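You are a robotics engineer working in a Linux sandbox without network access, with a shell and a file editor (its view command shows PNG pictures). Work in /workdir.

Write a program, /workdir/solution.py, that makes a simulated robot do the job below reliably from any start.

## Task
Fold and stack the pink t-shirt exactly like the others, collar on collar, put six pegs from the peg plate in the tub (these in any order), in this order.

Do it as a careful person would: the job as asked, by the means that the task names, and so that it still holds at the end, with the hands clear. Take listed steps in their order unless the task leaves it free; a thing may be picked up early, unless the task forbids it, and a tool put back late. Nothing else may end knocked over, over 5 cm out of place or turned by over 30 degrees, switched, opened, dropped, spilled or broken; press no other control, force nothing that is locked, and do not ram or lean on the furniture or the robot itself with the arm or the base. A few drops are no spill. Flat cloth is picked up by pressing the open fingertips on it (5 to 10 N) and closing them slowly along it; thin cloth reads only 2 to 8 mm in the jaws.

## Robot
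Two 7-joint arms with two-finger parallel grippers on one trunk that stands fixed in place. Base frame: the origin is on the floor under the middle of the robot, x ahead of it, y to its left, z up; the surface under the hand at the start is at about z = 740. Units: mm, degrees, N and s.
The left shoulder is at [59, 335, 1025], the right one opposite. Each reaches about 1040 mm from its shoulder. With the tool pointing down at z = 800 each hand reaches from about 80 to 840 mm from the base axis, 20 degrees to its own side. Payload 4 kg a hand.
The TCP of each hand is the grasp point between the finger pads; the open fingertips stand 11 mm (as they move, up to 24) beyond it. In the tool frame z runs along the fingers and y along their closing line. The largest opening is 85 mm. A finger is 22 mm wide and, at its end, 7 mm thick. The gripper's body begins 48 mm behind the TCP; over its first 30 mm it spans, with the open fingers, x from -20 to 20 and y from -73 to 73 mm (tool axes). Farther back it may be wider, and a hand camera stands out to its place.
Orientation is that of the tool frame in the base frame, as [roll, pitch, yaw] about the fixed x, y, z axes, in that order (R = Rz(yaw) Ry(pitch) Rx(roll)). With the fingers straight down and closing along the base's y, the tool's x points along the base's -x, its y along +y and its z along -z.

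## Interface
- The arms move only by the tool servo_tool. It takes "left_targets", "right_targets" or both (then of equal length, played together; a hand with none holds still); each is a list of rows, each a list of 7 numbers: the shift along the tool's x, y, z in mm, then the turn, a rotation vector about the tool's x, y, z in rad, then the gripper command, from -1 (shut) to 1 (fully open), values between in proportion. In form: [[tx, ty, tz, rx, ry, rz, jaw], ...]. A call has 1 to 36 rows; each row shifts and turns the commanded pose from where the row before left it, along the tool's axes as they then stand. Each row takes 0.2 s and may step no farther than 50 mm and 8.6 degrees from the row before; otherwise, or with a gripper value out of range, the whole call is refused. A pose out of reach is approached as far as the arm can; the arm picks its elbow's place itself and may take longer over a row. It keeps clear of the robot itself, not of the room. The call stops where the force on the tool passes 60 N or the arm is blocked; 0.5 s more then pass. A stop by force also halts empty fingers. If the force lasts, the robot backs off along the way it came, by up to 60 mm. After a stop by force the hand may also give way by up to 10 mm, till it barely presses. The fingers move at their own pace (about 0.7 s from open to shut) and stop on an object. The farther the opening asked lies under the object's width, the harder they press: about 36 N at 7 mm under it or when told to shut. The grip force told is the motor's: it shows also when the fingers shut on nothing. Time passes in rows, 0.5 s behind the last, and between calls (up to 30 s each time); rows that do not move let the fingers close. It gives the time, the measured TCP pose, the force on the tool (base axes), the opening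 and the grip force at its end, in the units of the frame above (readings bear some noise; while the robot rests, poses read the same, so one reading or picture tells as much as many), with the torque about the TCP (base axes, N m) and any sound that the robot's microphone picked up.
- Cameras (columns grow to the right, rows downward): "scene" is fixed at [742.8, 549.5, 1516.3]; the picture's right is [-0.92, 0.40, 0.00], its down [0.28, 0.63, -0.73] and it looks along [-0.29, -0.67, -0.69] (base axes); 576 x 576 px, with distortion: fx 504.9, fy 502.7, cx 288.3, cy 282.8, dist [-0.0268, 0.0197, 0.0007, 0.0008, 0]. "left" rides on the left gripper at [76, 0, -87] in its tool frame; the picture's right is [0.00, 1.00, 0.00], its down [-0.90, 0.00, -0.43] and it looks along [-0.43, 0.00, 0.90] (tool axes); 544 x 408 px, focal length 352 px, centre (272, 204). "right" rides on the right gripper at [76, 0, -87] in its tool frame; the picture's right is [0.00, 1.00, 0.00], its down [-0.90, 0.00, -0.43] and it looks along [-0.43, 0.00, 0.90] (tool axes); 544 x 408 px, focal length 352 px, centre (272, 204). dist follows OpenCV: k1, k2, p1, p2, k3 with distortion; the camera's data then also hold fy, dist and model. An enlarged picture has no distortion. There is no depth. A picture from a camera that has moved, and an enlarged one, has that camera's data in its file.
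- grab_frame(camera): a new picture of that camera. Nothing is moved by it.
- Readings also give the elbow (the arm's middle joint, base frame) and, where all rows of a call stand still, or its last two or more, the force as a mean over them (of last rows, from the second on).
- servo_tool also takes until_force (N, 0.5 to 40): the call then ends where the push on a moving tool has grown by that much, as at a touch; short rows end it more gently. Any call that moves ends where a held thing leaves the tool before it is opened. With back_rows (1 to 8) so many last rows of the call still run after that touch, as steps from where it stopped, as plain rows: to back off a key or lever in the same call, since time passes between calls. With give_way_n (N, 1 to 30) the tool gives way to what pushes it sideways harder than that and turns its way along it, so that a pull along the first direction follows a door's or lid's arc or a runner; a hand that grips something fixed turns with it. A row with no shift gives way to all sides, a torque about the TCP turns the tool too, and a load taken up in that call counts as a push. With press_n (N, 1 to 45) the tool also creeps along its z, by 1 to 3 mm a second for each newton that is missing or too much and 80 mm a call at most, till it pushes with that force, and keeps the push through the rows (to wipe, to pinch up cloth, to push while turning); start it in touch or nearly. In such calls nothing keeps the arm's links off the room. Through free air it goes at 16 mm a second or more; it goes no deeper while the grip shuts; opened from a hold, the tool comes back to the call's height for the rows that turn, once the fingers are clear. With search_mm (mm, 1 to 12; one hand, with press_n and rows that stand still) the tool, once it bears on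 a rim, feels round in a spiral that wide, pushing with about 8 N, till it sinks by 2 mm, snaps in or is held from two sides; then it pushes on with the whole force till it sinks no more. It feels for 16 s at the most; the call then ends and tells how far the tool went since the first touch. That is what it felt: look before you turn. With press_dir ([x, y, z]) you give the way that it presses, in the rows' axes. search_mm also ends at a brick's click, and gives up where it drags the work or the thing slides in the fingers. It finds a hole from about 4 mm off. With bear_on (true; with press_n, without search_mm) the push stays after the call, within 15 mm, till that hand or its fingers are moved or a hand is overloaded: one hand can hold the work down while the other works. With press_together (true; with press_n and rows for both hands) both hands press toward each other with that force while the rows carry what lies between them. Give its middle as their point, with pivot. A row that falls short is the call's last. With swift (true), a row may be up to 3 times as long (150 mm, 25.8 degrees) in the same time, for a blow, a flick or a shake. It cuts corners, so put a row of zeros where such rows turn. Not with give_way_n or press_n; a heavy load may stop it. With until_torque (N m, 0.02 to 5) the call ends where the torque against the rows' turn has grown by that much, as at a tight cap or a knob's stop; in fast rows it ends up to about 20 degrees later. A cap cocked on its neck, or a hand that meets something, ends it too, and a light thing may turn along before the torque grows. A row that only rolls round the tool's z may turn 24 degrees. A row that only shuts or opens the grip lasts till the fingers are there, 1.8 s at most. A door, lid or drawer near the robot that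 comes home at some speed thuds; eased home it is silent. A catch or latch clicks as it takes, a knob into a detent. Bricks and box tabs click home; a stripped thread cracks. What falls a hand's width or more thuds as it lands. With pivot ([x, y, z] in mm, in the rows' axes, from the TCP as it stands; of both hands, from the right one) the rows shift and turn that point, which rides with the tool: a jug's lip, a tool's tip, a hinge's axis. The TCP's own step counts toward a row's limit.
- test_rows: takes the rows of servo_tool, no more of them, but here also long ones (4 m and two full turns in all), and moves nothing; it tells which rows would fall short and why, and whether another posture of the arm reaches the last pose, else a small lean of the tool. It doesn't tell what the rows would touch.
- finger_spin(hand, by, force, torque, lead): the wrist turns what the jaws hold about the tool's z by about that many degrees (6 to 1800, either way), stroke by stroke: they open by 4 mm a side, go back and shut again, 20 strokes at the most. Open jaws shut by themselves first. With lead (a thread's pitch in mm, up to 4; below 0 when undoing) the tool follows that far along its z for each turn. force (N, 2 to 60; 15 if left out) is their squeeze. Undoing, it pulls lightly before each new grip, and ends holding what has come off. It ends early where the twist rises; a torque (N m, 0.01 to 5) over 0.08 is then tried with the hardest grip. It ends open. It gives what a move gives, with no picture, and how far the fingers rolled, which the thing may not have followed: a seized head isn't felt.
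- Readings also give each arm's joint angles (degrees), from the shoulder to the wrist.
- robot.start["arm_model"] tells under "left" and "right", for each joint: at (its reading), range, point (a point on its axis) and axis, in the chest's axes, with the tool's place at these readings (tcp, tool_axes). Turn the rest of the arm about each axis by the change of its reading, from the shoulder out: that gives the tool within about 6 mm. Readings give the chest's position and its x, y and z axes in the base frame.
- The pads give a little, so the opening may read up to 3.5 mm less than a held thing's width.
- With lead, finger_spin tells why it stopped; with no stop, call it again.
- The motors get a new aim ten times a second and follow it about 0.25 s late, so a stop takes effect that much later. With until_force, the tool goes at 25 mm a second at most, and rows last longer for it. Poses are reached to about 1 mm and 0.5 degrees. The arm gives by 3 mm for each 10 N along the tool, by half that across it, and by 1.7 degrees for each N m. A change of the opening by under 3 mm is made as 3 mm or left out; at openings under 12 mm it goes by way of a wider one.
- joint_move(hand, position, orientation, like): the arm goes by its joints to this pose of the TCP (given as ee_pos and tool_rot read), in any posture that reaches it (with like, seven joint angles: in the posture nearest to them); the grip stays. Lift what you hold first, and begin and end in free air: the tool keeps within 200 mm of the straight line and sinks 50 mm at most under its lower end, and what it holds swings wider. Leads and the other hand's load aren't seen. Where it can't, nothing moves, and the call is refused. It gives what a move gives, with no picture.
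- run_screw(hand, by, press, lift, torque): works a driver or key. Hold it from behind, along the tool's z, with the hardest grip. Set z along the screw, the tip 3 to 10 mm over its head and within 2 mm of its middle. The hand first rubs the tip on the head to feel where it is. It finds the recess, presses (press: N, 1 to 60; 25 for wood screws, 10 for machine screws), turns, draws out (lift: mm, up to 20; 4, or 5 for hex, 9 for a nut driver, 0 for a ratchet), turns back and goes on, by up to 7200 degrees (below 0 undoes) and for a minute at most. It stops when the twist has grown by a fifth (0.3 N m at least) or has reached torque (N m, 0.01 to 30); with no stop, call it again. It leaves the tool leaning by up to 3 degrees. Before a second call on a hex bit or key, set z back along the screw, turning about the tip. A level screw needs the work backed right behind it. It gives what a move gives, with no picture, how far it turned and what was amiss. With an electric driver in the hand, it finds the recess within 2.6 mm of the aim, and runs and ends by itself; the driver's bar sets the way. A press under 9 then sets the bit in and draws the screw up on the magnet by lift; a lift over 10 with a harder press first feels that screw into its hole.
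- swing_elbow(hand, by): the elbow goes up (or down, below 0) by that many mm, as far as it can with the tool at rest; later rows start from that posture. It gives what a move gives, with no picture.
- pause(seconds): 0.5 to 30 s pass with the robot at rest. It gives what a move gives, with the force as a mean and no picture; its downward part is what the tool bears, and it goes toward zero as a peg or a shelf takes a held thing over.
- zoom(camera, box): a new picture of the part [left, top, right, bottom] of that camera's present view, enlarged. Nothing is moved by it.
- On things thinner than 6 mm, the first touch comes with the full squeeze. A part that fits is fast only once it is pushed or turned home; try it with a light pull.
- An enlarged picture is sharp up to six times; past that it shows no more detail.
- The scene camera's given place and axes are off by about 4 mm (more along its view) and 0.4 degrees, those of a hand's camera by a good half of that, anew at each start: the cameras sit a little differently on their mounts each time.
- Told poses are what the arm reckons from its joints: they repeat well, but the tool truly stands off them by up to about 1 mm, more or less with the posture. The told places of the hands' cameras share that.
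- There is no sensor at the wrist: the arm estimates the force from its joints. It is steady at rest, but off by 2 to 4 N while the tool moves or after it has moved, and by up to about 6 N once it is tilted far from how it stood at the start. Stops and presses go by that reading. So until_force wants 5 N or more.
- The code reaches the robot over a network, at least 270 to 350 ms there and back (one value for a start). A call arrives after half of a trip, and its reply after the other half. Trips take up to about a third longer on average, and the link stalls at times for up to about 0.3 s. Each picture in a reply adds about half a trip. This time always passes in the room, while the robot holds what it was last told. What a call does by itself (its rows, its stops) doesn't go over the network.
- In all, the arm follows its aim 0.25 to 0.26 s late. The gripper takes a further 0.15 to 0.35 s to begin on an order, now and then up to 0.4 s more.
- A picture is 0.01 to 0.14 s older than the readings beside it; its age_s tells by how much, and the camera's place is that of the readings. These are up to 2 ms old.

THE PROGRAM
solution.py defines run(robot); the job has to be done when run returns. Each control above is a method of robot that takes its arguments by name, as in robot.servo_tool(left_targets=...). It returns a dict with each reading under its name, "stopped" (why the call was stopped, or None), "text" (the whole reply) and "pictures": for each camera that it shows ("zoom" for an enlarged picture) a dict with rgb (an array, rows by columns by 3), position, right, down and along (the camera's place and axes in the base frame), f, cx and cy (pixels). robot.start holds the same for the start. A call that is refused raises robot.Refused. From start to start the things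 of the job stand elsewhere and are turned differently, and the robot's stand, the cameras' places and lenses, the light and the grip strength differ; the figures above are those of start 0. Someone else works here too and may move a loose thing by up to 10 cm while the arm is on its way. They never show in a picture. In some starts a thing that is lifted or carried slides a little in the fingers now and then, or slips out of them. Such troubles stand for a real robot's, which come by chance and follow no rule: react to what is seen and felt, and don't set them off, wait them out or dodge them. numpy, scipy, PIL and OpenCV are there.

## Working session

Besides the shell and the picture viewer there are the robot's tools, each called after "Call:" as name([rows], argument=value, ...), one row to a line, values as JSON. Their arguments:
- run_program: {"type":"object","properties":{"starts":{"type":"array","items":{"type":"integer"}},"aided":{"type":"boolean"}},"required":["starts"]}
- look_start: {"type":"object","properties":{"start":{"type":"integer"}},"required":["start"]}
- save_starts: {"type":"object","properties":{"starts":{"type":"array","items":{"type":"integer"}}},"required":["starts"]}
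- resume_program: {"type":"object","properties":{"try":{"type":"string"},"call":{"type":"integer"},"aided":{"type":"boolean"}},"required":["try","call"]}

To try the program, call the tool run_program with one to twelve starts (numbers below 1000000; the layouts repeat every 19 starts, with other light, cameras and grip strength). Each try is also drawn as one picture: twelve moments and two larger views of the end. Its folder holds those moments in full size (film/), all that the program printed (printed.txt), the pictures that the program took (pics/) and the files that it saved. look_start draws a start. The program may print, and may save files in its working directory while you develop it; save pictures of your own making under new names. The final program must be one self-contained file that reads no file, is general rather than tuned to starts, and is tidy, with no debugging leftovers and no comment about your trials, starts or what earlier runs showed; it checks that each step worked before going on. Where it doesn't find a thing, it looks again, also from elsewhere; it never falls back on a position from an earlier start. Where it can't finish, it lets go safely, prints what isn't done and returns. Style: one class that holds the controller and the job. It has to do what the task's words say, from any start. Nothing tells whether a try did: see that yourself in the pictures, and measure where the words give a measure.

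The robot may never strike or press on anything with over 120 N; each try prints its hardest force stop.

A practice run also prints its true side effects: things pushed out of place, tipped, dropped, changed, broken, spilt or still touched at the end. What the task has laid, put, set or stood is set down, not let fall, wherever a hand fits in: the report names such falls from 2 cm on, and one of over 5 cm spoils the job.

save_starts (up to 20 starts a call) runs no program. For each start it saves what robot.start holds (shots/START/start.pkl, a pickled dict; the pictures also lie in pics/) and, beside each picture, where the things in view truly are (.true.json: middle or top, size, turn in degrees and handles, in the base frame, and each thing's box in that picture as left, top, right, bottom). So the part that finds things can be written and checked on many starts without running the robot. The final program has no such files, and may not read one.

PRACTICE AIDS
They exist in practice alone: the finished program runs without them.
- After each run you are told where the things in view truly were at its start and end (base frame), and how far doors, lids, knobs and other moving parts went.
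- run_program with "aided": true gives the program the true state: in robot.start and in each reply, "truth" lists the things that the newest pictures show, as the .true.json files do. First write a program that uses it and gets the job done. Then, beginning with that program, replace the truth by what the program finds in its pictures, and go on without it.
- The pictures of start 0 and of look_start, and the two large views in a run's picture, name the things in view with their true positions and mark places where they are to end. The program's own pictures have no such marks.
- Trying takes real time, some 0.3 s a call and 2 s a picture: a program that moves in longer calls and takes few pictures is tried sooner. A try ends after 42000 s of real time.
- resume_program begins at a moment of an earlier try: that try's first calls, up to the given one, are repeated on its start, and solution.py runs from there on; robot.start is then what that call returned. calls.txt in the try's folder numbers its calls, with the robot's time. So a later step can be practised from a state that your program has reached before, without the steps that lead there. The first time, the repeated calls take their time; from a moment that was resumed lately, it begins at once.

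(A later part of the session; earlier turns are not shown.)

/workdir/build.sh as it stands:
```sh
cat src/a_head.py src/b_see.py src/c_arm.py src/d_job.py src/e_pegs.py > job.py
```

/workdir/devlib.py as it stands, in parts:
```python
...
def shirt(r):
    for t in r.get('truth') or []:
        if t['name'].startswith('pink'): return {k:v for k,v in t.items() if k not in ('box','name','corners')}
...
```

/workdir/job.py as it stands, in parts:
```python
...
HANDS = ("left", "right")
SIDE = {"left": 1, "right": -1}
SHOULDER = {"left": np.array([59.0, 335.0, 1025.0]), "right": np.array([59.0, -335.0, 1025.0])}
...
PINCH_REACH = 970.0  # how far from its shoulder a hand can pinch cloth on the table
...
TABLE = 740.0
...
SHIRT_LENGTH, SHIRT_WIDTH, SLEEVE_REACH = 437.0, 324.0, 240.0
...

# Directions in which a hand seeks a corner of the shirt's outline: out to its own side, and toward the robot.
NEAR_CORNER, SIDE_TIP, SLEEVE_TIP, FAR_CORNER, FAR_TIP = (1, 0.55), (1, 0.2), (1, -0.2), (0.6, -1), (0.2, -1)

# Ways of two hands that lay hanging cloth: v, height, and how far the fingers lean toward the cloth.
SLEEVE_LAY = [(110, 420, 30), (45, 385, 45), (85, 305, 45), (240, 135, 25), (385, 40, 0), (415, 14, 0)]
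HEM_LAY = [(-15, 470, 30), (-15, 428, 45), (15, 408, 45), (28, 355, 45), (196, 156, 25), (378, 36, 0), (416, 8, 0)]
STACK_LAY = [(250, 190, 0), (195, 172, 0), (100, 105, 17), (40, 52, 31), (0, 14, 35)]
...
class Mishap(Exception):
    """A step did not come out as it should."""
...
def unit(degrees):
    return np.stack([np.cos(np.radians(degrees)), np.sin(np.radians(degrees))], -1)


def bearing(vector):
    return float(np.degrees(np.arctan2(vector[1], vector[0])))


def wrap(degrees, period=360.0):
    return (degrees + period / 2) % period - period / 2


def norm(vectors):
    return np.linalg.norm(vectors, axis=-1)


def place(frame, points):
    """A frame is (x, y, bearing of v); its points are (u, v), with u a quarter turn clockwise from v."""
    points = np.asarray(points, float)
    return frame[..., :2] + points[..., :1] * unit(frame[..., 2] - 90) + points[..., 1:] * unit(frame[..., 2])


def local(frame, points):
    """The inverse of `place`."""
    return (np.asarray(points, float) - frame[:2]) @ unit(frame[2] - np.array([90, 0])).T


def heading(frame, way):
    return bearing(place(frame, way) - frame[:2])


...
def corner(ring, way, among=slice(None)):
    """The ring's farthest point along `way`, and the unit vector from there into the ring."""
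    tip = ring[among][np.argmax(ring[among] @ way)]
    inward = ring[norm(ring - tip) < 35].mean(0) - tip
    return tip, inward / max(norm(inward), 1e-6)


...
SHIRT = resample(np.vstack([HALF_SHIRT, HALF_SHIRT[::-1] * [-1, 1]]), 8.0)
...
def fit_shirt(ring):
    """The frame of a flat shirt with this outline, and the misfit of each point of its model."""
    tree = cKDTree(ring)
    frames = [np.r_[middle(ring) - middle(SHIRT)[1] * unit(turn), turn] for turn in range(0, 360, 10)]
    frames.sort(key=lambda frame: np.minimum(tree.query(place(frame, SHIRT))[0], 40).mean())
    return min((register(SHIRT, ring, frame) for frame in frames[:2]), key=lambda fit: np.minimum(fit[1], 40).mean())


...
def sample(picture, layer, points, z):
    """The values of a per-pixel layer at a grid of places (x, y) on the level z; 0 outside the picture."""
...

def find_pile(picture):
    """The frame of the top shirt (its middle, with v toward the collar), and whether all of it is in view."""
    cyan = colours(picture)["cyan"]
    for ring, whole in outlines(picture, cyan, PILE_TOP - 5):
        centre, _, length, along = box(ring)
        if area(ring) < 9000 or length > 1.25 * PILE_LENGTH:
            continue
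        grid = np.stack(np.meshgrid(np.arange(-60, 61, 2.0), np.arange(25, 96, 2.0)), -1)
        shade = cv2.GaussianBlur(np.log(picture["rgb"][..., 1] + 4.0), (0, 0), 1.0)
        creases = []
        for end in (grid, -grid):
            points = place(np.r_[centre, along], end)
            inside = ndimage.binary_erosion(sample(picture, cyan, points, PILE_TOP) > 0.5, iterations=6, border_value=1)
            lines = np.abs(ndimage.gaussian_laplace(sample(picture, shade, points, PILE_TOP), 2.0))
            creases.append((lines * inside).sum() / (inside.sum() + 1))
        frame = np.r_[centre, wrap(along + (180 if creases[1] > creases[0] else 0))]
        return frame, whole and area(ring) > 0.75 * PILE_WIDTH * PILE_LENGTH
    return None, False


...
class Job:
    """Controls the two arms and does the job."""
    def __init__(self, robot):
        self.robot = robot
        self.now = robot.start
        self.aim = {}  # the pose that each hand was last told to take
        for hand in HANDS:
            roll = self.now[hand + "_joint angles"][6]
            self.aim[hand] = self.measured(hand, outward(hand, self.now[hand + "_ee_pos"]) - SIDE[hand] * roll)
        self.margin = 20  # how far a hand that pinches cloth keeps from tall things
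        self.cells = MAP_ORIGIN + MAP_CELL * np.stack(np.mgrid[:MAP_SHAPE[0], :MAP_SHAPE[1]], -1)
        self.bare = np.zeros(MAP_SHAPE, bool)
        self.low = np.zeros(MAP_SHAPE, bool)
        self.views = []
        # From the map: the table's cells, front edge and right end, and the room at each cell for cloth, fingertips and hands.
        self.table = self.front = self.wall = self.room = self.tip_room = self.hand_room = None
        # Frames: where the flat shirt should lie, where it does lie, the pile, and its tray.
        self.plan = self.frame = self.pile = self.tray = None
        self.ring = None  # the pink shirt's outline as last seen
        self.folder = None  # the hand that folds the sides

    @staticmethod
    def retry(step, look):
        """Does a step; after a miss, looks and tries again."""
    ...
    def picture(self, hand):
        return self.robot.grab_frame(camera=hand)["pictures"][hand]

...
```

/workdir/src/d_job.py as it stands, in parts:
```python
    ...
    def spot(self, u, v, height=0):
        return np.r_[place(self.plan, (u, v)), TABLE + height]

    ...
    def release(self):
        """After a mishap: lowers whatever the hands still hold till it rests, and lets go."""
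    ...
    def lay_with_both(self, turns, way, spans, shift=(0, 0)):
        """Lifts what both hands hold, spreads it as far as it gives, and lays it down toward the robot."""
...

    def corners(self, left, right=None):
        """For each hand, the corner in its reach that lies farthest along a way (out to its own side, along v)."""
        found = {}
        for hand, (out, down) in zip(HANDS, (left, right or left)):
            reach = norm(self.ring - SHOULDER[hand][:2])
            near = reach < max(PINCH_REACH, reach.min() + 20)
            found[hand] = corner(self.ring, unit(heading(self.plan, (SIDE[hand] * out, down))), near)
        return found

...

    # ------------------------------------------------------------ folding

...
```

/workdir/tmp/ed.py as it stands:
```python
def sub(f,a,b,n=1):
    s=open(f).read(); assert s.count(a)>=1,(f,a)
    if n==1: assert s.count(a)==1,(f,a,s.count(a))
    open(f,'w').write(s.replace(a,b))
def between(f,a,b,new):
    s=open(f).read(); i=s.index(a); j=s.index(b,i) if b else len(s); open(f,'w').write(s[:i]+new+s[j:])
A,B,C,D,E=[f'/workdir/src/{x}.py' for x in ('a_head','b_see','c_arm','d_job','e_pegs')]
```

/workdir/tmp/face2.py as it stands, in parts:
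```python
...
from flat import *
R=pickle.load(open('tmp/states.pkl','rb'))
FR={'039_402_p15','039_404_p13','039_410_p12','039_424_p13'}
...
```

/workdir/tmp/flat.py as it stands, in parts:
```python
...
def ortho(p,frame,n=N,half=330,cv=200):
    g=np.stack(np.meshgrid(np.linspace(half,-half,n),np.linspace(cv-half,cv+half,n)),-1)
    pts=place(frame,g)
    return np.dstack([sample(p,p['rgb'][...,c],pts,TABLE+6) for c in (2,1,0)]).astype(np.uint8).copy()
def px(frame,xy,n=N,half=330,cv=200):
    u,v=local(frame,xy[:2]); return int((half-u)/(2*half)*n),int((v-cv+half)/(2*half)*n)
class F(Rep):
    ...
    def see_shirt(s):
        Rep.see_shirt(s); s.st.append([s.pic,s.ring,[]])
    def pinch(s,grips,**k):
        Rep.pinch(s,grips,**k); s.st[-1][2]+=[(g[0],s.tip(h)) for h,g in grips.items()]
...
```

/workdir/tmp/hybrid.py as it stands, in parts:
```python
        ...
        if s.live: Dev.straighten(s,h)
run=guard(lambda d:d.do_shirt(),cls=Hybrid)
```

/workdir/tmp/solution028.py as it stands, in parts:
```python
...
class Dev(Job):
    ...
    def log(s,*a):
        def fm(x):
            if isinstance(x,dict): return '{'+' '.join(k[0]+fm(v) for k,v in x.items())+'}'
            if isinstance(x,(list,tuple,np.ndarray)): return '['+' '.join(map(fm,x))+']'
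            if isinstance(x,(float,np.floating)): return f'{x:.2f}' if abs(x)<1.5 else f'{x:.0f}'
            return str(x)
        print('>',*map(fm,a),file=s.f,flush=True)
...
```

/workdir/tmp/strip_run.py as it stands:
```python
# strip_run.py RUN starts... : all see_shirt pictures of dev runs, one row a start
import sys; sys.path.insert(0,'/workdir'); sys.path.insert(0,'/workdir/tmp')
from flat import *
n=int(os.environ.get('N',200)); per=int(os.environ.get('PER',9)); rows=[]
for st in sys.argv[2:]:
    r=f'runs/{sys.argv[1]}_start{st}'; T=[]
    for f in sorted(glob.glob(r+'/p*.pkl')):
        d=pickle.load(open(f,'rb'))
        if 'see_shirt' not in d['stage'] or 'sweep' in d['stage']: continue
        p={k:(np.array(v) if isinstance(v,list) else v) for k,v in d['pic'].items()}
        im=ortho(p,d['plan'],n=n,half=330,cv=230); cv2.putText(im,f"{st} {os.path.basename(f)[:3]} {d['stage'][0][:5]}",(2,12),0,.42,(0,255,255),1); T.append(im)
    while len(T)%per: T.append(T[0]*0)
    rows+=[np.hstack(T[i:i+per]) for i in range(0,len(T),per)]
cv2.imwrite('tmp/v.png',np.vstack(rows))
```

View /workdir/tmp/v.png

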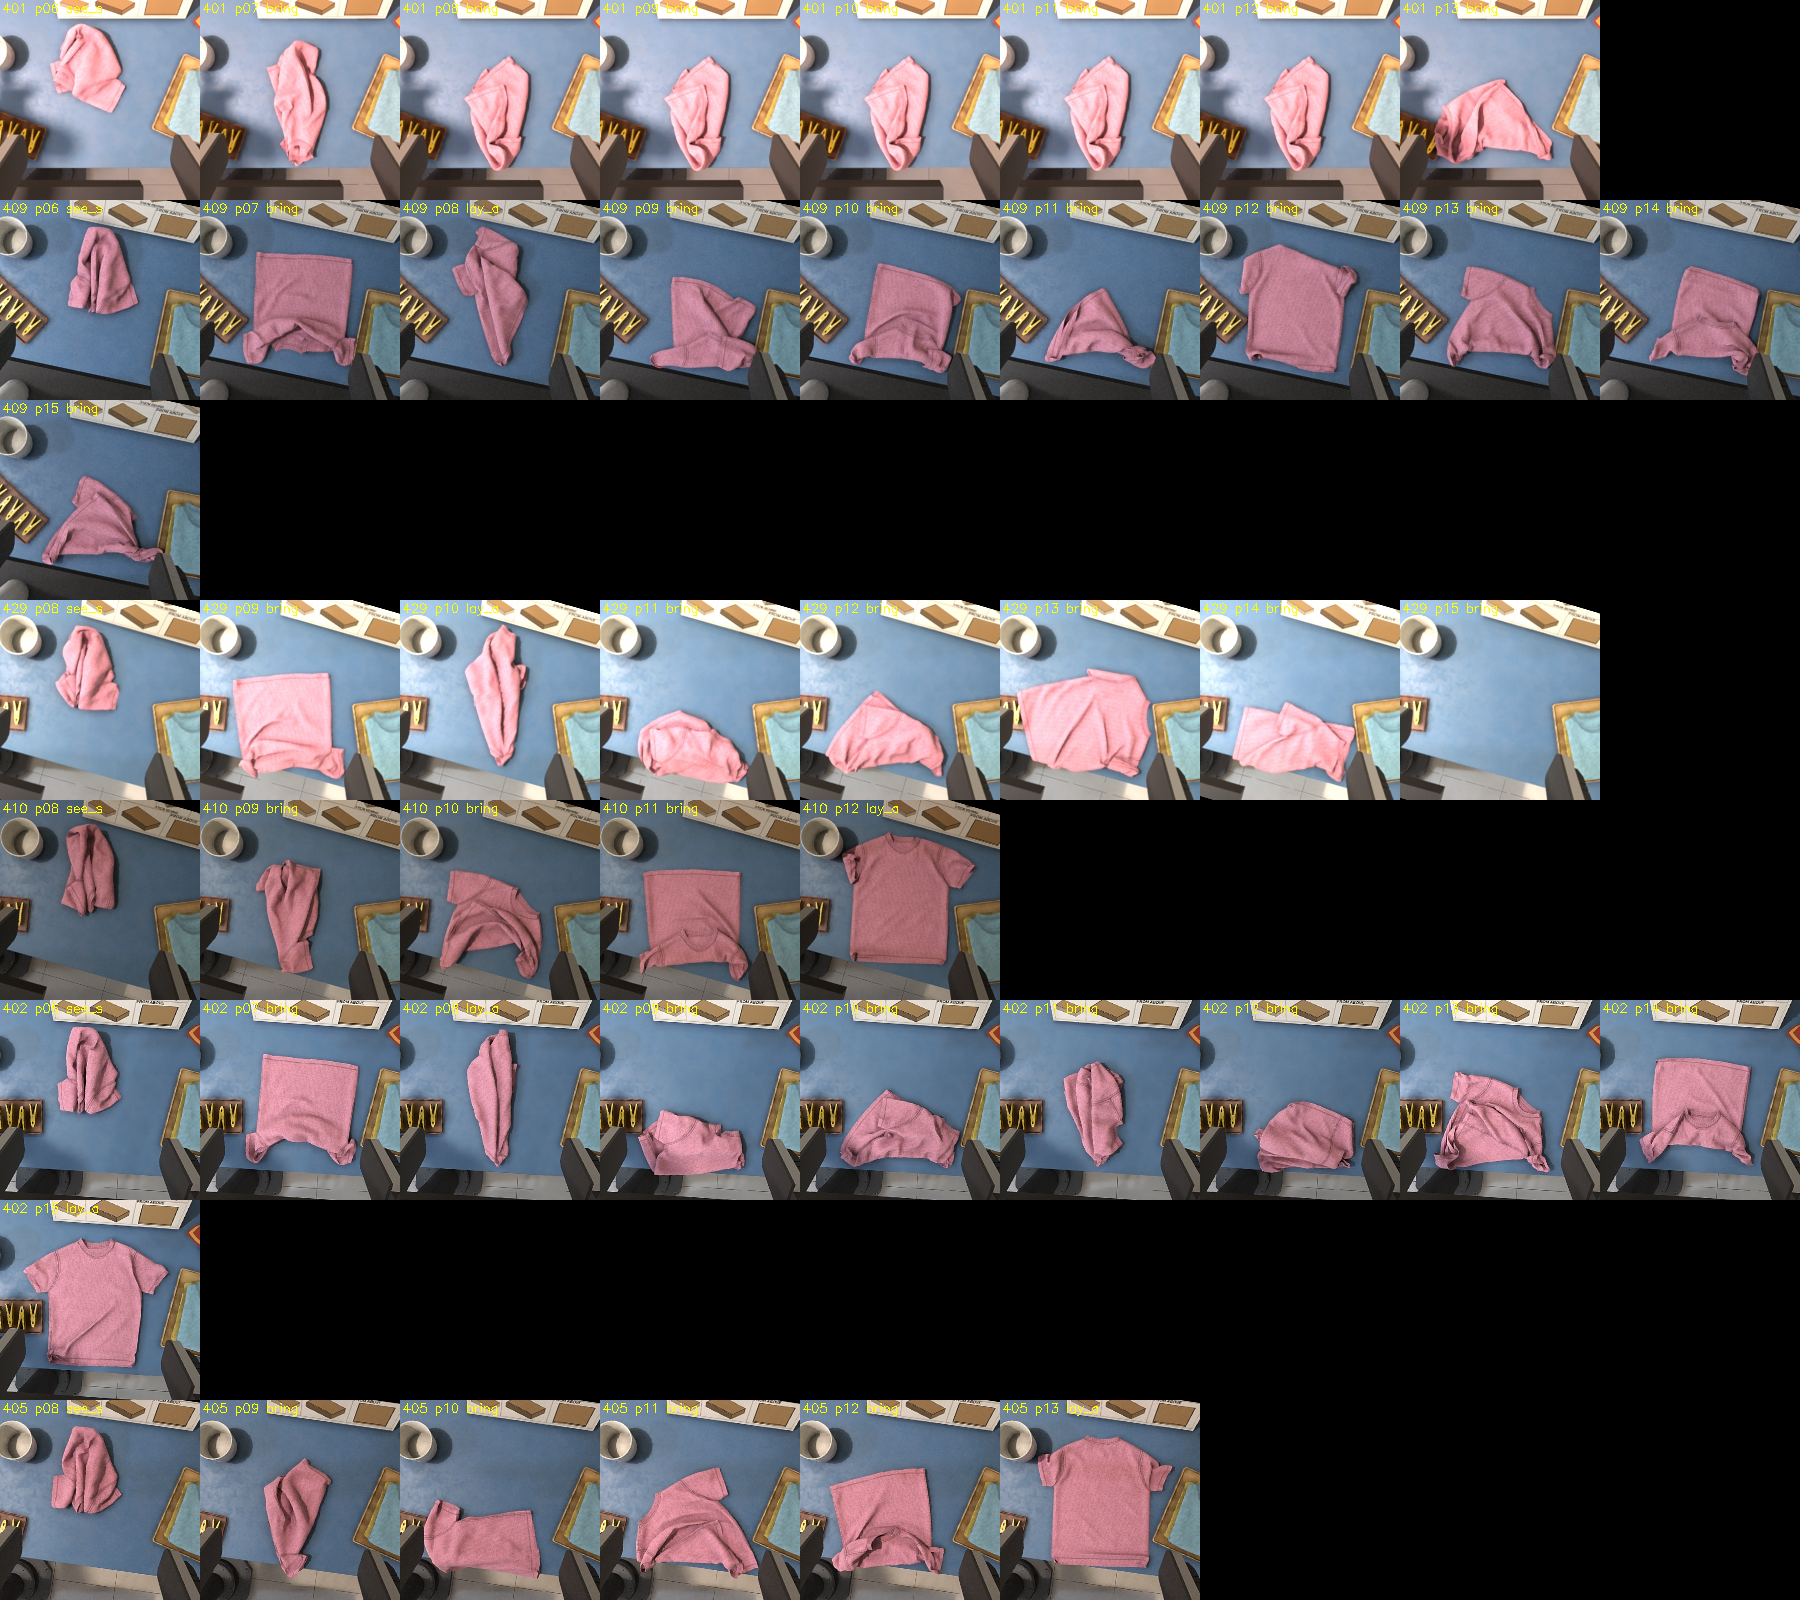

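```bash
cd /workdir; cat > tmp/e40.py <<'EOF'
import sys; sys.path.insert(0,'/workdir/tmp')
from ed import *
sub(A,'''HEM_LAY = [''','''SHORT_LAY = SLEEVE_LAY[:4] + [(320, 40, 0), (345, 14, 0)]  # keeps a bunched shirt well back from the table's edge
HEM_LAY = [''')
sub(B,'''def find_pile(picture):''','''def shows_front(picture, frame):
    """Whether the dark seam of the low front neckline runs across a flat shirt."""
    u, v = np.meshgrid(np.arange(-40, 41, 2.0), np.arange(35, 90.0))
    shade = np.log(picture["rgb"][..., 1] + 4.0)
    arcs = [sample(picture, shade, place(frame, np.dstack([u + shift, v - 0.0135 * u ** 2])), TABLE + 6) for shift in range(-10, 11, 5)]
    valleys = ndimage.gaussian_filter(np.array(arcs), (0, 4, 2), order=(0, 2, 0), mode="nearest")
    return np.percentile(valleys[:, 17:42], 25, axis=2).max() > 0.001


def find_pile(picture):''')
sub(C,'''        self.folder = None  # the hand that folds the sides
''','''        self.folder = None  # the hand that folds the sides
        self.setbacks = 0  # how many steps in a row broke off while the shirt was being spread
''')
between(D,'    def corners(self, left','    # ------------------------------------------------------------ folding','''    def corners(self, ways):
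        """For each hand, the corner in its reach that lies farthest along that hand's way."""
        found = {}
        for hand, (out, down) in zip(HANDS, ways):
            reach = norm(self.ring - SHOULDER[hand][:2])
            near = reach < max(PINCH_REACH, reach.min() + 20)
            found[hand] = corner(self.ring, unit(heading(self.plan, (SIDE[hand] * out, down))), near)
        return found

    def span(self, ways):
        """The two corners' distance, and how far the outline strays from the line between them."""
        left, right = (tip for tip, _ in self.corners(ways).values())
        return norm(left - right), cKDTree(self.ring).query(np.linspace(left, right, 20))[0].max()

    def spread(self, ways, lay=SLEEVE_LAY):
        """Hangs the shirt from two corners. Held by its sleeves, it comes to lie with its hem at the far end."""
        grips = {hand: (tip + 16 * inward, bearing(inward), 0) for hand, (tip, inward) in self.corners(ways).items()}
        self.pinch(grips, bias=0.5, slack=70)
        short = [np.clip(norm(self.spot(SIDE[hand] * 140, 90)[:2] - SHOULDER[hand][:2]) - 865, 0, 45) for hand in HANDS]
        shift = (0.7 * (short[0] - short[1]), max(short))
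        self.lay_with_both(dict.fromkeys(HANDS, 0), lay, [400, 400, 400, 400, 340, 290], shift)

    def untangle(self):
        """Spreads a shirt that lies anyhow. Each lay makes one more of its corners flop out sideways or trail behind."""
        holds = sorted(CROSSED_CORNERS, key=self.span, reverse=True)
        holds.insert(2 if 260 < self.span(SIDE_TIPS)[0] < 420 else 0, SIDE_TIPS)
        self.log("untangle", holds[self.setbacks % len(holds)], self.span(SIDE_TIPS))
        self.spread(holds[self.setbacks % len(holds)], SHORT_LAY)

    def turn_over_by_hem(self):
        turns = {hand: -90 * SIDE[hand] for hand in HANDS}
        self.pinch({hand: (tip + 16 * inward, heading(self.plan, (-SIDE[hand], 1)), turns[hand])
                    for hand, (tip, inward) in self.corners(FAR_CORNERS).items()}, bias=0.5)
        self.lay_with_both(turns, HEM_LAY, [SHIRT_WIDTH - 40] * len(HEM_LAY))

    def lay_anew(self, step, *arguments):
        """Does a step that lays the shirt down anew, and looks how it lies then, even if the step broke off."""
        try:
            self.retry(lambda: step(*arguments), self.see_shirt)
            self.setbacks = 0
        except Mishap:
            self.release()
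            self.setbacks += 1
        self.see_shirt()

    def flatten(self):
        """Lays the shirt out again and again till it lies flat on its front, collar at the far end."""
        self.retry(self.draw_out_heap, self.views.clear)
        self.see_shirt()
        self.lay_anew(self.spread, NEAR_CORNERS)
        body, collar, allowed = np.abs(SHIRT[:, 0]) < SHIRT_WIDTH / 2 + 1, SHIRT[:, 1] < 20, 11
        for _ in range(24):
            self.frame, misfit = fit_shirt(self.ring)
            nearer, askew = local(self.plan, self.frame[:2])[1], abs(wrap(self.frame[2] - self.plan[2]))
            hem, bow = self.span(FAR_CORNERS)
            self.log("fit", self.frame - self.plan, misfit.mean(), misfit[body].mean(), misfit[collar].mean(), "hem", hem, bow)
            if misfit.mean() > 24 or askew > 30:
                hem_is_out = -52 < hem - SHIRT_WIDTH < 15 and bow < 25
                self.lay_anew(self.turn_over_by_hem if hem_is_out and not self.setbacks else self.untangle)
            elif shows_front(self.picture(self.folder), self.frame):
                self.lay_anew(self.turn_round)
                self.lay_anew(self.spread, NEAR_CORNERS)
            elif max(misfit[body].mean(), misfit[collar].mean(), 0.45 * nearer, 0.55 * askew) > allowed:
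                self.lay_anew(self.spread, SLEEVE_TIPS)
                allowed *= 1.3
            else:
                return
        raise Mishap("the shirt would not lie flat")

''')
between(A,'# Directions in which a hand seeks','\n# Ways of two hands','''# Directions in which the left and the right hand seek corners of the outline: out to their own side, and toward the robot.
NEAR_CORNERS, SIDE_TIPS, SLEEVE_TIPS, FAR_CORNERS = ([way, way] for way in ((1, 0.55), (1, 0.2), (1, -0.2), (0.6, -1)))
CROSSED_CORNERS = [[(0.2, -1), (1, 0.55)], [(1, 0.55), (0.2, -1)]]
''')
EOF
cp -r src tmp/src039; python3 tmp/e40.py; sh build.sh
cat > tmp/decide.py <<'EOF'
import sys; sys.path.insert(0,'/workdir'); sys.path.insert(0,'/workdir/tmp')
from flat import *
from collections import Counter
R=pickle.load(open('tmp/states.pkl','rb'))
body, collar = np.abs(SHIRT[:, 0]) < SHIRT_WIDTH / 2 + 1, SHIRT[:, 1] < 20
j=Job.__new__(Job); C=Counter()
for k,plan,p,ring,fr,m in R:
    j.plan,j.ring=plan,ring
    nearer, askew = local(plan, fr[:2])[1], abs(wrap(fr[2] - plan[2])); hem,bow=j.span(FAR_CORNERS)
    if m.mean()>24 or askew>30: d='hem' if -52<hem-324<15 and bow<25 else 'untangle %s'%('far' if 260<j.span(SIDE_TIPS)[0]<420 else 'side')
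    elif shows_front(p,fr): d='front'
    elif max(m[body].mean(),m[collar].mean(),.45*nearer,.55*askew)>11: d='again'
    else: d='ok'
    st=k.split('_')[-1]
    if k[:3]=='039' or st=='0': 
        if st!='0': print(k,d,round(m.mean()),round(askew),round(hem),round(bow),round(j.span(SIDE_TIPS)[0]))
        continue
    C[(int(st)%2,d)]+=1
    if d[0] in 'uf' or (int(st)%2==0)==(d=='hem'): print('  ',k,d,round(m.mean()),round(askew),round(hem),round(bow),round(j.span(SIDE_TIPS)[0]))
print(C)
EOF
python3 tmp/decide.py
```

```text
   017_198_1 untangle far 20 170 236 8 378
   019_220_3 again 13 2 413 70 485
   019_220_4 hem 38 176 303 10 363
   038_893006_1 untangle side 36 68 210 13 450
   038_893006_2 untangle side 36 83 235 14 462
   038_893006_3 untangle far 54 165 226 10 378
   038_893006_4 untangle side 69 129 267 97 222
039_400_p07 untangle side 113 98 66 5 221
039_400_p08 untangle side 94 122 48 5 209
039_400_p09 untangle side 23 142 190 31 451
039_400_p10 untangle side 62 12 345 18 444
039_400_p11 untangle far 53 171 223 11 384
039_400_p12 hem 37 74 313 13 352
039_400_p13 again 7 1 421 67 500
039_400_p14 hem 32 176 306 9 414
039_400_p15 again 8 3 406 71 485
039_400_p16 hem 35 175 305 12 375
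039_400_p17 ok 7 2 424 73 488
039_401_p06 untangle side 120 40 60 11 235
039_401_p07 untangle side 83 79 66 5 187
039_401_p08 untangle side 96 73 88 12 196
039_401_p09 untangle side 95 79 5 1 179
039_401_p10 untangle side 109 88 19 5 180
039_401_p11 untangle side 95 78 19 6 184
039_401_p12 untangle side 97 73 90 12 195
039_401_p13 untangle far 72 150 135 11 383
039_402_p06 untangle side 117 98 64 3 207
039_402_p07 hem 32 174 313 6 365
039_402_p08 untangle side 90 106 62 8 223
039_402_p09 untangle far 79 8 263 11 360
039_402_p10 untangle far 82 14 213 4 399
039_402_p11 untangle side 106 111 122 8 255
039_402_p12 untangle far 74 5 202 20 316
039_402_p13 untangle far 48 170 212 11 377
039_402_p14 hem 36 174 307 16 377
039_402_p15 front 9 0 389 65 476
039_403_p06 untangle side 148 143 80 6 240
039_403_p07 hem 43 170 292 12 437
039_403_p08 ok 5 1 448 82 485
039_404_p06 untangle side 107 99 77 4 238
039_404_p07 hem 32 80 308 7 351
039_404_p08 ok 5 1 455 83 481
039_404_p09 untangle side 107 63 67 7 241
039_404_p10 untangle far 57 126 65 4 304
039_404_p11 untangle far 60 159 119 6 400
039_404_p12 hem 42 170 315 8 365
039_404_p13 front 7 2 426 68 492
039_404_p14 untangle far 111 110 73 7 277
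039_404_p15 hem 23 172 316 8 369
039_404_p16 ok 8 4 368 49 427
039_405_p08 untangle side 114 95 113 33 233
039_405_p09 untangle side 97 68 107 8 248
039_405_p10 untangle far 62 20 311 40 398
039_405_p11 untangle far 44 166 225 13 402
039_405_p12 hem 37 87 315 14 360
039_405_p13 ok 5 2 441 76 493
039_409_p06 untangle side 105 88 67 6 231
039_409_p07 hem 32 80 312 6 363
039_409_p08 untangle far 77 121 101 8 270
039_409_p09 untangle far 59 96 266 20 352
039_409_p10 untangle far 51 165 240 11 342
039_409_p11 untangle far 87 19 60 4 368
039_409_p12 again 20 3 350 49 442
039_409_p13 untangle far 51 170 228 14 359
039_409_p14 untangle far 51 173 230 7 359
039_409_p15 untangle far 76 124 53 3 399
039_410_p08 untangle side 126 94 108 22 177
039_410_p09 untangle far 84 61 161 20 319
039_410_p10 untangle far 49 174 226 15 325
039_410_p11 hem 38 87 316 10 357
039_410_p12 front 7 3 376 57 507
039_415_p07 untangle side 95 87 71 5 259
039_415_p08 hem 31 72 312 7 362
039_415_p09 untangle far 71 107 235 17 280
039_415_p10 hem 34 167 304 4 354
039_415_p11 again 8 1 447 77 475
039_424_p08 untangle side 112 98 131 41 222
039_424_p09 hem 33 74 311 7 373
039_424_p10 ok 6 0 450 79 504
039_424_p11 untangle side 108 99 122 27 231
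039_424_p12 hem 30 172 316 9 375
039_424_p13 front 4 4 449 74 495
039_424_p14 untangle far 86 126 125 17 294
039_424_p15 untangle side 42 92 228 22 441
039_424_p16 untangle side 42 91 230 23 441
039_424_p17 untangle far 65 167 253 26 365
039_424_p18 untangle far 41 170 228 12 371
039_424_p19 hem 34 3 317 10 354
039_424_p20 again 9 6 382 63 504
039_424_p21 hem 38 173 308 9 346
039_424_p22 ok 3 2 431 74 488
039_429_p08 untangle side 125 106 93 23 207
039_429_p09 hem 35 83 304 7 347
039_429_p10 untangle side 83 107 159 20 200
039_429_p11 untangle far 84 2 178 34 364
039_429_p12 untangle far 75 17 8 1 393
039_429_p13 untangle side 22 77 376 37 455
039_429_p14 untangle far 65 159 321 32 404
039_893006_p08 untangle side 104 160 122 33 257
039_893006_p09 hem 36 5 313 8 362
039_893006_p10 again 9 0 398 71 485
039_893006_p11 hem 40 178 300 10 367
039_893006_p12 again 3 2 453 80 488
Counter({(1, 'hem'): 103, (0, 'ok'): 72, (0, 'again'): 28, (1, 'untangle far'): 2, (0, 'untangle side'): 2, (1, 'again'): 1, (0, 'hem'): 1, (1, 'untangle side'): 1})
```

```bash
cd /workdir; cat > tmp/show.py <<'EOF'
import sys; sys.path.insert(0,'/workdir'); sys.path.insert(0,'/workdir/tmp')
from flat import *
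R=pickle.load(open('tmp/states.pkl','rb')); j=Job.__new__(Job); T=[]
for k,plan,p,ring,fr,m in R:
    if k in sys.argv[1:]:
        j.plan,j.ring=plan,ring; im=ortho(p,plan,n=330)
        for w,c in ((FAR_CORNERS,(0,255,0)),(SIDE_TIPS,(0,0,255))):
            for h,(t,i) in j.corners(w).items(): cv2.circle(im,px(plan,t,n=330),4,c,1); print(k,h,round(norm(t-SHOULDER[h][:2])))
        cv2.putText(im,k,(2,14),0,.5,(0,255,255),1); T.append(im)
cv2.imwrite('tmp/v.png',np.hstack(T))
EOF
python3 tmp/show.py 017_198_1 038_893006_1 039_400_p09 039_429_p13 039_424_p15
python3 - <<'EOF'
import sys; sys.path.insert(0,'/workdir'); sys.path.insert(0,'/workdir/tmp')
from flat import *
R=pickle.load(open('/workdir/tmp/states.pkl','rb')); j=Job.__new__(Job); L=[]
for k,plan,p,ring,fr,m in R:
    if k[:3]>='020' and k[:3]!='039' and k.split('_')[-1] in '1357':
        j.plan,j.ring=plan,ring; h,b=j.span(FAR_CORNERS)
        L.append((round(h),round(b),round(m.mean()),round(abs(wrap(fr[2]-plan[2]))),max(round(norm(t-SHOULDER[hh][:2])) for hh,(t,i) in j.corners(FAR_CORNERS).items()),k))
for i in range(5): print(i,sorted(L,key=lambda l:l[i])[:5],'\n  ',sorted(L,key=lambda l:l[i])[-5:])
EOF
```

```text
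017_198_1 left 697
017_198_1 right 629
017_198_1 left 446
017_198_1 right 324
038_893006_1 left 909
038_893006_1 right 676
038_893006_1 left 725
038_893006_1 right 435
039_400_p09 left 810
039_400_p09 right 571
039_400_p09 left 562
039_400_p09 right 514
039_424_p15 left 946
039_424_p15 right 702
039_424_p15 left 734
039_424_p15 right 687
039_429_p13 left 763
039_429_p13 right 647
039_429_p13 left 741
039_429_p13 right 579
0 [(210, 13, 36, 68, 909, '038_893006_1'), (226, 10, 54, 165, 825, '038_893006_3'), (287, 12, 35, 180, 925, '025_272_3'), (290, 7, 35, 12, 779, '025_297_1'), (297, 12, 35, 178, 935, '025_272_5')] 
   [(314, 6, 21, 179, 777, '028_307_1'), (314, 7, 32, 16, 743, '028_313_1'), (314, 7, 33, 78, 787, '038_228022_1'), (315, 7, 33, 1, 787, '020_229_1'), (315, 7, 30, 6, 770, '025_281_1')]
1 [(313, 3, 24, 171, 838, '020_228_1'), (311, 3, 30, 169, 728, '038_380225_1'), (309, 4, 33, 174, 575, '020_238_1'), (304, 4, 36, 172, 951, '020_258_1'), (308, 4, 41, 25, 770, '025_268_1')] 
   [(287, 12, 35, 180, 925, '025_272_3'), (297, 12, 35, 178, 935, '025_272_5'), (297, 12, 37, 5, 923, '025_277_3'), (308, 13, 27, 176, 729, '038_4768_1'), (210, 13, 36, 68, 909, '038_893006_1')]
2 [(313, 5, 10, 179, 933, '025_296_1'), (313, 5, 12, 174, 904, '020_239_1'), (298, 4, 15, 176, 835, '028_321_1'), (313, 7, 18, 172, 777, '038_779071_1'), (314, 6, 21, 179, 777, '028_307_1')] 
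   [(297, 12, 37, 5, 923, '025_277_3'), (310, 9, 37, 175, 920, '025_291_3'), (306, 7, 40, 82, 686, '028_313_3'), (308, 4, 41, 25, 770, '025_268_1'), (226, 10, 54, 165, 825, '038_893006_3')]
3 [(315, 7, 33, 1, 787, '020_229_1'), (310, 4, 33, 4, 560, '025_289_1'), (297, 12, 37, 5, 923, '025_277_3'), (315, 7, 30, 6, 770, '025_281_1'), (309, 8, 34, 6, 570, '038_58904_1')] 
   [(313, 5, 10, 179, 933, '025_296_1'), (314, 6, 21, 179, 777, '028_307_1'), (311, 5, 25, 180, 951, '020_253_1'), (287, 12, 35, 180, 925, '025_272_3'), (312, 4, 24, 180, 879, '038_14774_1')]
4 [(312, 8, 33, 7, 559, '020_232_1'), (310, 4, 33, 4, 560, '025_289_1'), (309, 8, 34, 6, 570, '038_58904_1'), (309, 4, 33, 174, 575, '020_238_1'), (309, 7, 33, 75, 594, '038_1717_1')] 
   [(313, 5, 29, 175, 944, '020_234_1'), (311, 5, 25, 180, 951, '020_253_1'), (304, 4, 36, 172, 951, '020_258_1'), (312, 6, 36, 8, 953, '025_291_1'), (312, 6, 32, 17, 954, '025_277_1')]
```

View /workdir/tmp/v.png

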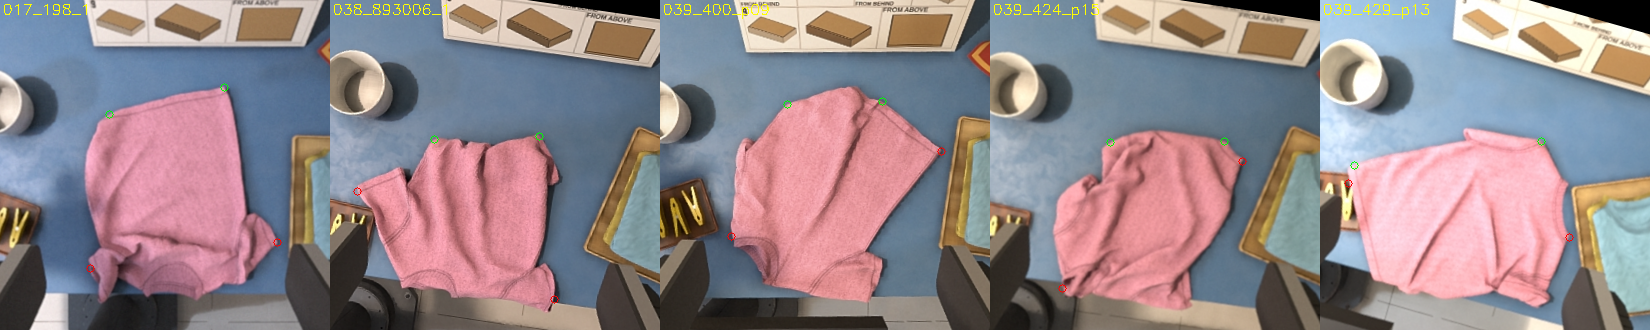

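```bash
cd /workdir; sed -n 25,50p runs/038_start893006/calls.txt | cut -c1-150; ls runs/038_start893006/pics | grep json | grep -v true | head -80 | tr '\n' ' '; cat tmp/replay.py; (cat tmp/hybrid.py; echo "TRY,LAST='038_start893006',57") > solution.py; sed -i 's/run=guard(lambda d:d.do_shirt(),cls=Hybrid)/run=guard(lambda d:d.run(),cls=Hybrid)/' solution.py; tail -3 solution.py
```

```text
25 59.1 s servo_tool
26 63.7 s servo_tool
27 66.6 s servo_tool
28 69.4 s servo_tool
29 70.9 s servo_tool
30 74.8 s servo_tool
31 75.2 s grab_frame
32 81.2 s servo_tool
33 84.6 s servo_tool
34 87.2 s servo_tool
35 90.8 s servo_tool
36 93.2 s servo_tool
37 97.2 s servo_tool
38 99.4 s servo_tool
39 100.6 s servo_tool
40 104.7 s servo_tool
41 105.0 s grab_frame
42 111.1 s servo_tool
43 114.5 s servo_tool
44 117.6 s servo_tool
45 123.4 s servo_tool
46 126.5 s servo_tool
47 131.4 s servo_tool
48 133.4 s servo_tool
49 134.7 s servo_tool
50 139.9 s servo_tool
000_left.json 000_right.json 000_scene.json 005_left.json 006_right.json 009_right.json 015_right.json 018_right.json 023_right.json 026_right.json 030_right.json 042_right.json 057_right.json 071_right.json 084_right.json 098_right.json # offline replay of a run's recorded pictures through job.py (moves are only book-kept)
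import sys,glob,os,pickle; sys.path.insert(0,'/workdir')
import numpy as np
from vis import loadpic
import job as J
from job import *
class Stop(Exception): pass
class R:
    Refused=KeyError
    def __init__(s,r):
        s.start=pickle.load(open('/workdir/shots/0/start.pkl','rb'))
        s.fs=[f for f in sorted(glob.glob(r+'/pics/*.json')) if 'scene' not in f and '/000_' not in f and 'true' not in f]; s.k=0
    def grab_frame(s,camera):
        if s.k>=len(s.fs): raise Stop
        p=loadpic(s.fs[s.k][:-5]); s.k+=1
        return {'pictures':{camera:{k:(np.array(v) if isinstance(v,list) else v) for k,v in p.items()}}}
class Rep(Job):
    def __init__(s,r):
        s.L=[]; Job.__init__(s,R(r)); s.now=dict(s.now)
        for h in HANDS: s.now[h+'_opening']=4.; s.now[h+'_contact_force']=[0,0,0]
    def log(s,*a): s.L.append(a)
    def move(s,routes,step=48.,resumes=8,**o):
        s.last=routes
        for h,r in routes.items():
            g=r[-1] if isinstance(r,list) else r; s.aim[h]=np.array(g[0] if isinstance(g,tuple) else g)
        return True
    def swing(s,h,p): s.aim[h][:6]=p[:6]
    def straighten(s,h): pass
def runs(names,only=()):
    for run in names.split(','):
        for r in sorted(glob.glob(f'/workdir/runs/{run}_start*'),key=lambda r:int(r.split('start')[1])):
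            s=r.split('start')[1]
            if not only or s in only: yield s,r
        if s.live: Dev.straighten(s,h)
run=guard(lambda d:d.run(),cls=Hybrid)
TRY,LAST='038_start893006',57
```

Call:
resume_program(try="038_start893006", call=41)

```text
start 893006: the program ran to its end; ended at 756 s after 257 calls; force stops 0; side effects: none; picture: runs/040_start893006/film.png
truly, at the start (base frame, mm): pink t-shirt middle [934.0, -155.0, 772.0], its own corners (two of the hem, then the upper outer ends) [[1012.0, -140.0, 741.0], [941.0, -158.0, 741.0], [872.0, -64.0, 741.0], [999.0, -224.0, 741.0]], the middle of its top edge [848.0, -144.0, 745.0], 21% lying open; peg middle [468.0, -137.0, 752.0], turned -1.0 degrees; tub top [741.0, -193.0, 744.0], turned -13.0 degrees; peg middle [461.0, -213.0, 752.0], turned -5.0 degrees; peg middle [456.0, -174.0, 752.0], turned 173.0 degrees; peg middle [475.0, -61.0, 752.0], turned -8.0 degrees; peg middle [470.0, -23.0, 752.0], turned 178.0 degrees; peg middle [463.0, -98.0, 752.0], turned 175.0 degrees; peg plate middle [465.0, -118.0, 745.0], turned 175.0 degrees; top frame middle [500.0, 170.0, 745.0], turned -90.0 degrees; corner knob middle [620.0, 160.0, 752.0], turned -90.0 degrees; grooved post middle [700.0, 165.0, 829.0], turned -90.0 degrees; corner knob middle [620.0, 215.0, 752.0], turned -90.0 degrees; grooved post middle [700.0, 215.0, 829.0], turned -90.0 degrees; corner knob middle [620.0, 270.0, 752.0], turned -90.0 degrees; tub middle [741.0, -193.0, 778.0], turned -13.0 degrees
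truly, at the end (base frame, mm): pink t-shirt middle [562.0, -811.0, 803.0], its own corners (two of the hem, then the upper outer ends) [[639.0, -792.0, 798.0], [602.0, -891.0, 792.0], [625.0, -778.0, 814.0], [625.0, -841.0, 805.0]], the middle of its top edge [667.0, -870.0, 787.0], 26% lying open; peg middle [741.0, -203.0, 752.0], turned -25.0 degrees; tub top [739.0, -196.0, 744.0], turned -13.0 degrees; peg middle [748.0, -179.0, 753.0], turned 153.0 degrees; peg middle [750.0, -204.0, 768.0], turned 40.0 degrees; peg middle [733.0, -193.0, 769.0], turned -147.0 degrees; peg middle [738.0, -208.0, 784.0], turned -26.0 degrees; peg middle [744.0, -189.0, 786.0], turned 157.0 degrees; peg plate middle [465.0, -118.0, 745.0], turned 175.0 degrees
```

```bash
cd /workdir; cp tmp/final038.py solution.py; grep -E '^> (untangle|fit|LIVE|spread|stacked|packet)|Mishap|Miss' runs/040_start893006/log.txt | cut -c1-150; cat runs/040_start893006/printed.txt | tail -5; N=240 PER=7 python3 tmp/strip_run.py 040 893006
```

```text
> spread 400 [0 0 0] [0 0 0]
> LIVE {l[6 0.40 -5 -0.54 0.11 -0.96 -0.20] r[-0.64 0.46 0.38 0.46 -0.09 0.85 -0.20]}
> fit [-209 -192 -68] 36 34 37 hem 210 13
> untangle [[1 0.20] [1 0.20]] [450 105]
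> spread 400 [-2 -1.10 -1.10] [2 0.50 1.40]
> fit [-512 -64 -181] 32 31 124 hem 306 10
> spread 268 [0.60 -8 -0.40] [1.00 8 2]
> fit [-67 35 1.36] 14 18 2 hem 363 64
> spread 400 [-0.30 -1.10 -0.70] [0.60 2 0.80]
> fit [-566 -74 -174] 38 35 135 hem 262 10
> untangle [[0.20 -1] [1 0.55]] [361 38]
> spread 400 [-1.40 -3 -0.40] [2 2 1.30]
> fit [-582 -15 -187] 54 56 165 hem 228 13
> untangle [[0.20 -1] [1 0.55]] [410 23]
> spread 400 [-1.10 -3 -0.50] [-0.10 2 2]
> fit [-544 -16 -185] 37 38 137 hem 314 13
> spread 284 [-0.50 -3 0.50] [1.10 3 1.00]
> fit [-31 -7 -5] 8 5 4 hem 390 65
> packet [680 -463 180] [181 221] in frame [-99 2] [83 229]
> packet [680 -461 180] [181 222] in frame [-98 2] [83 229]
> stacked [573 -814 -14] [[-12 9] [14 2]] fill 0.85
```

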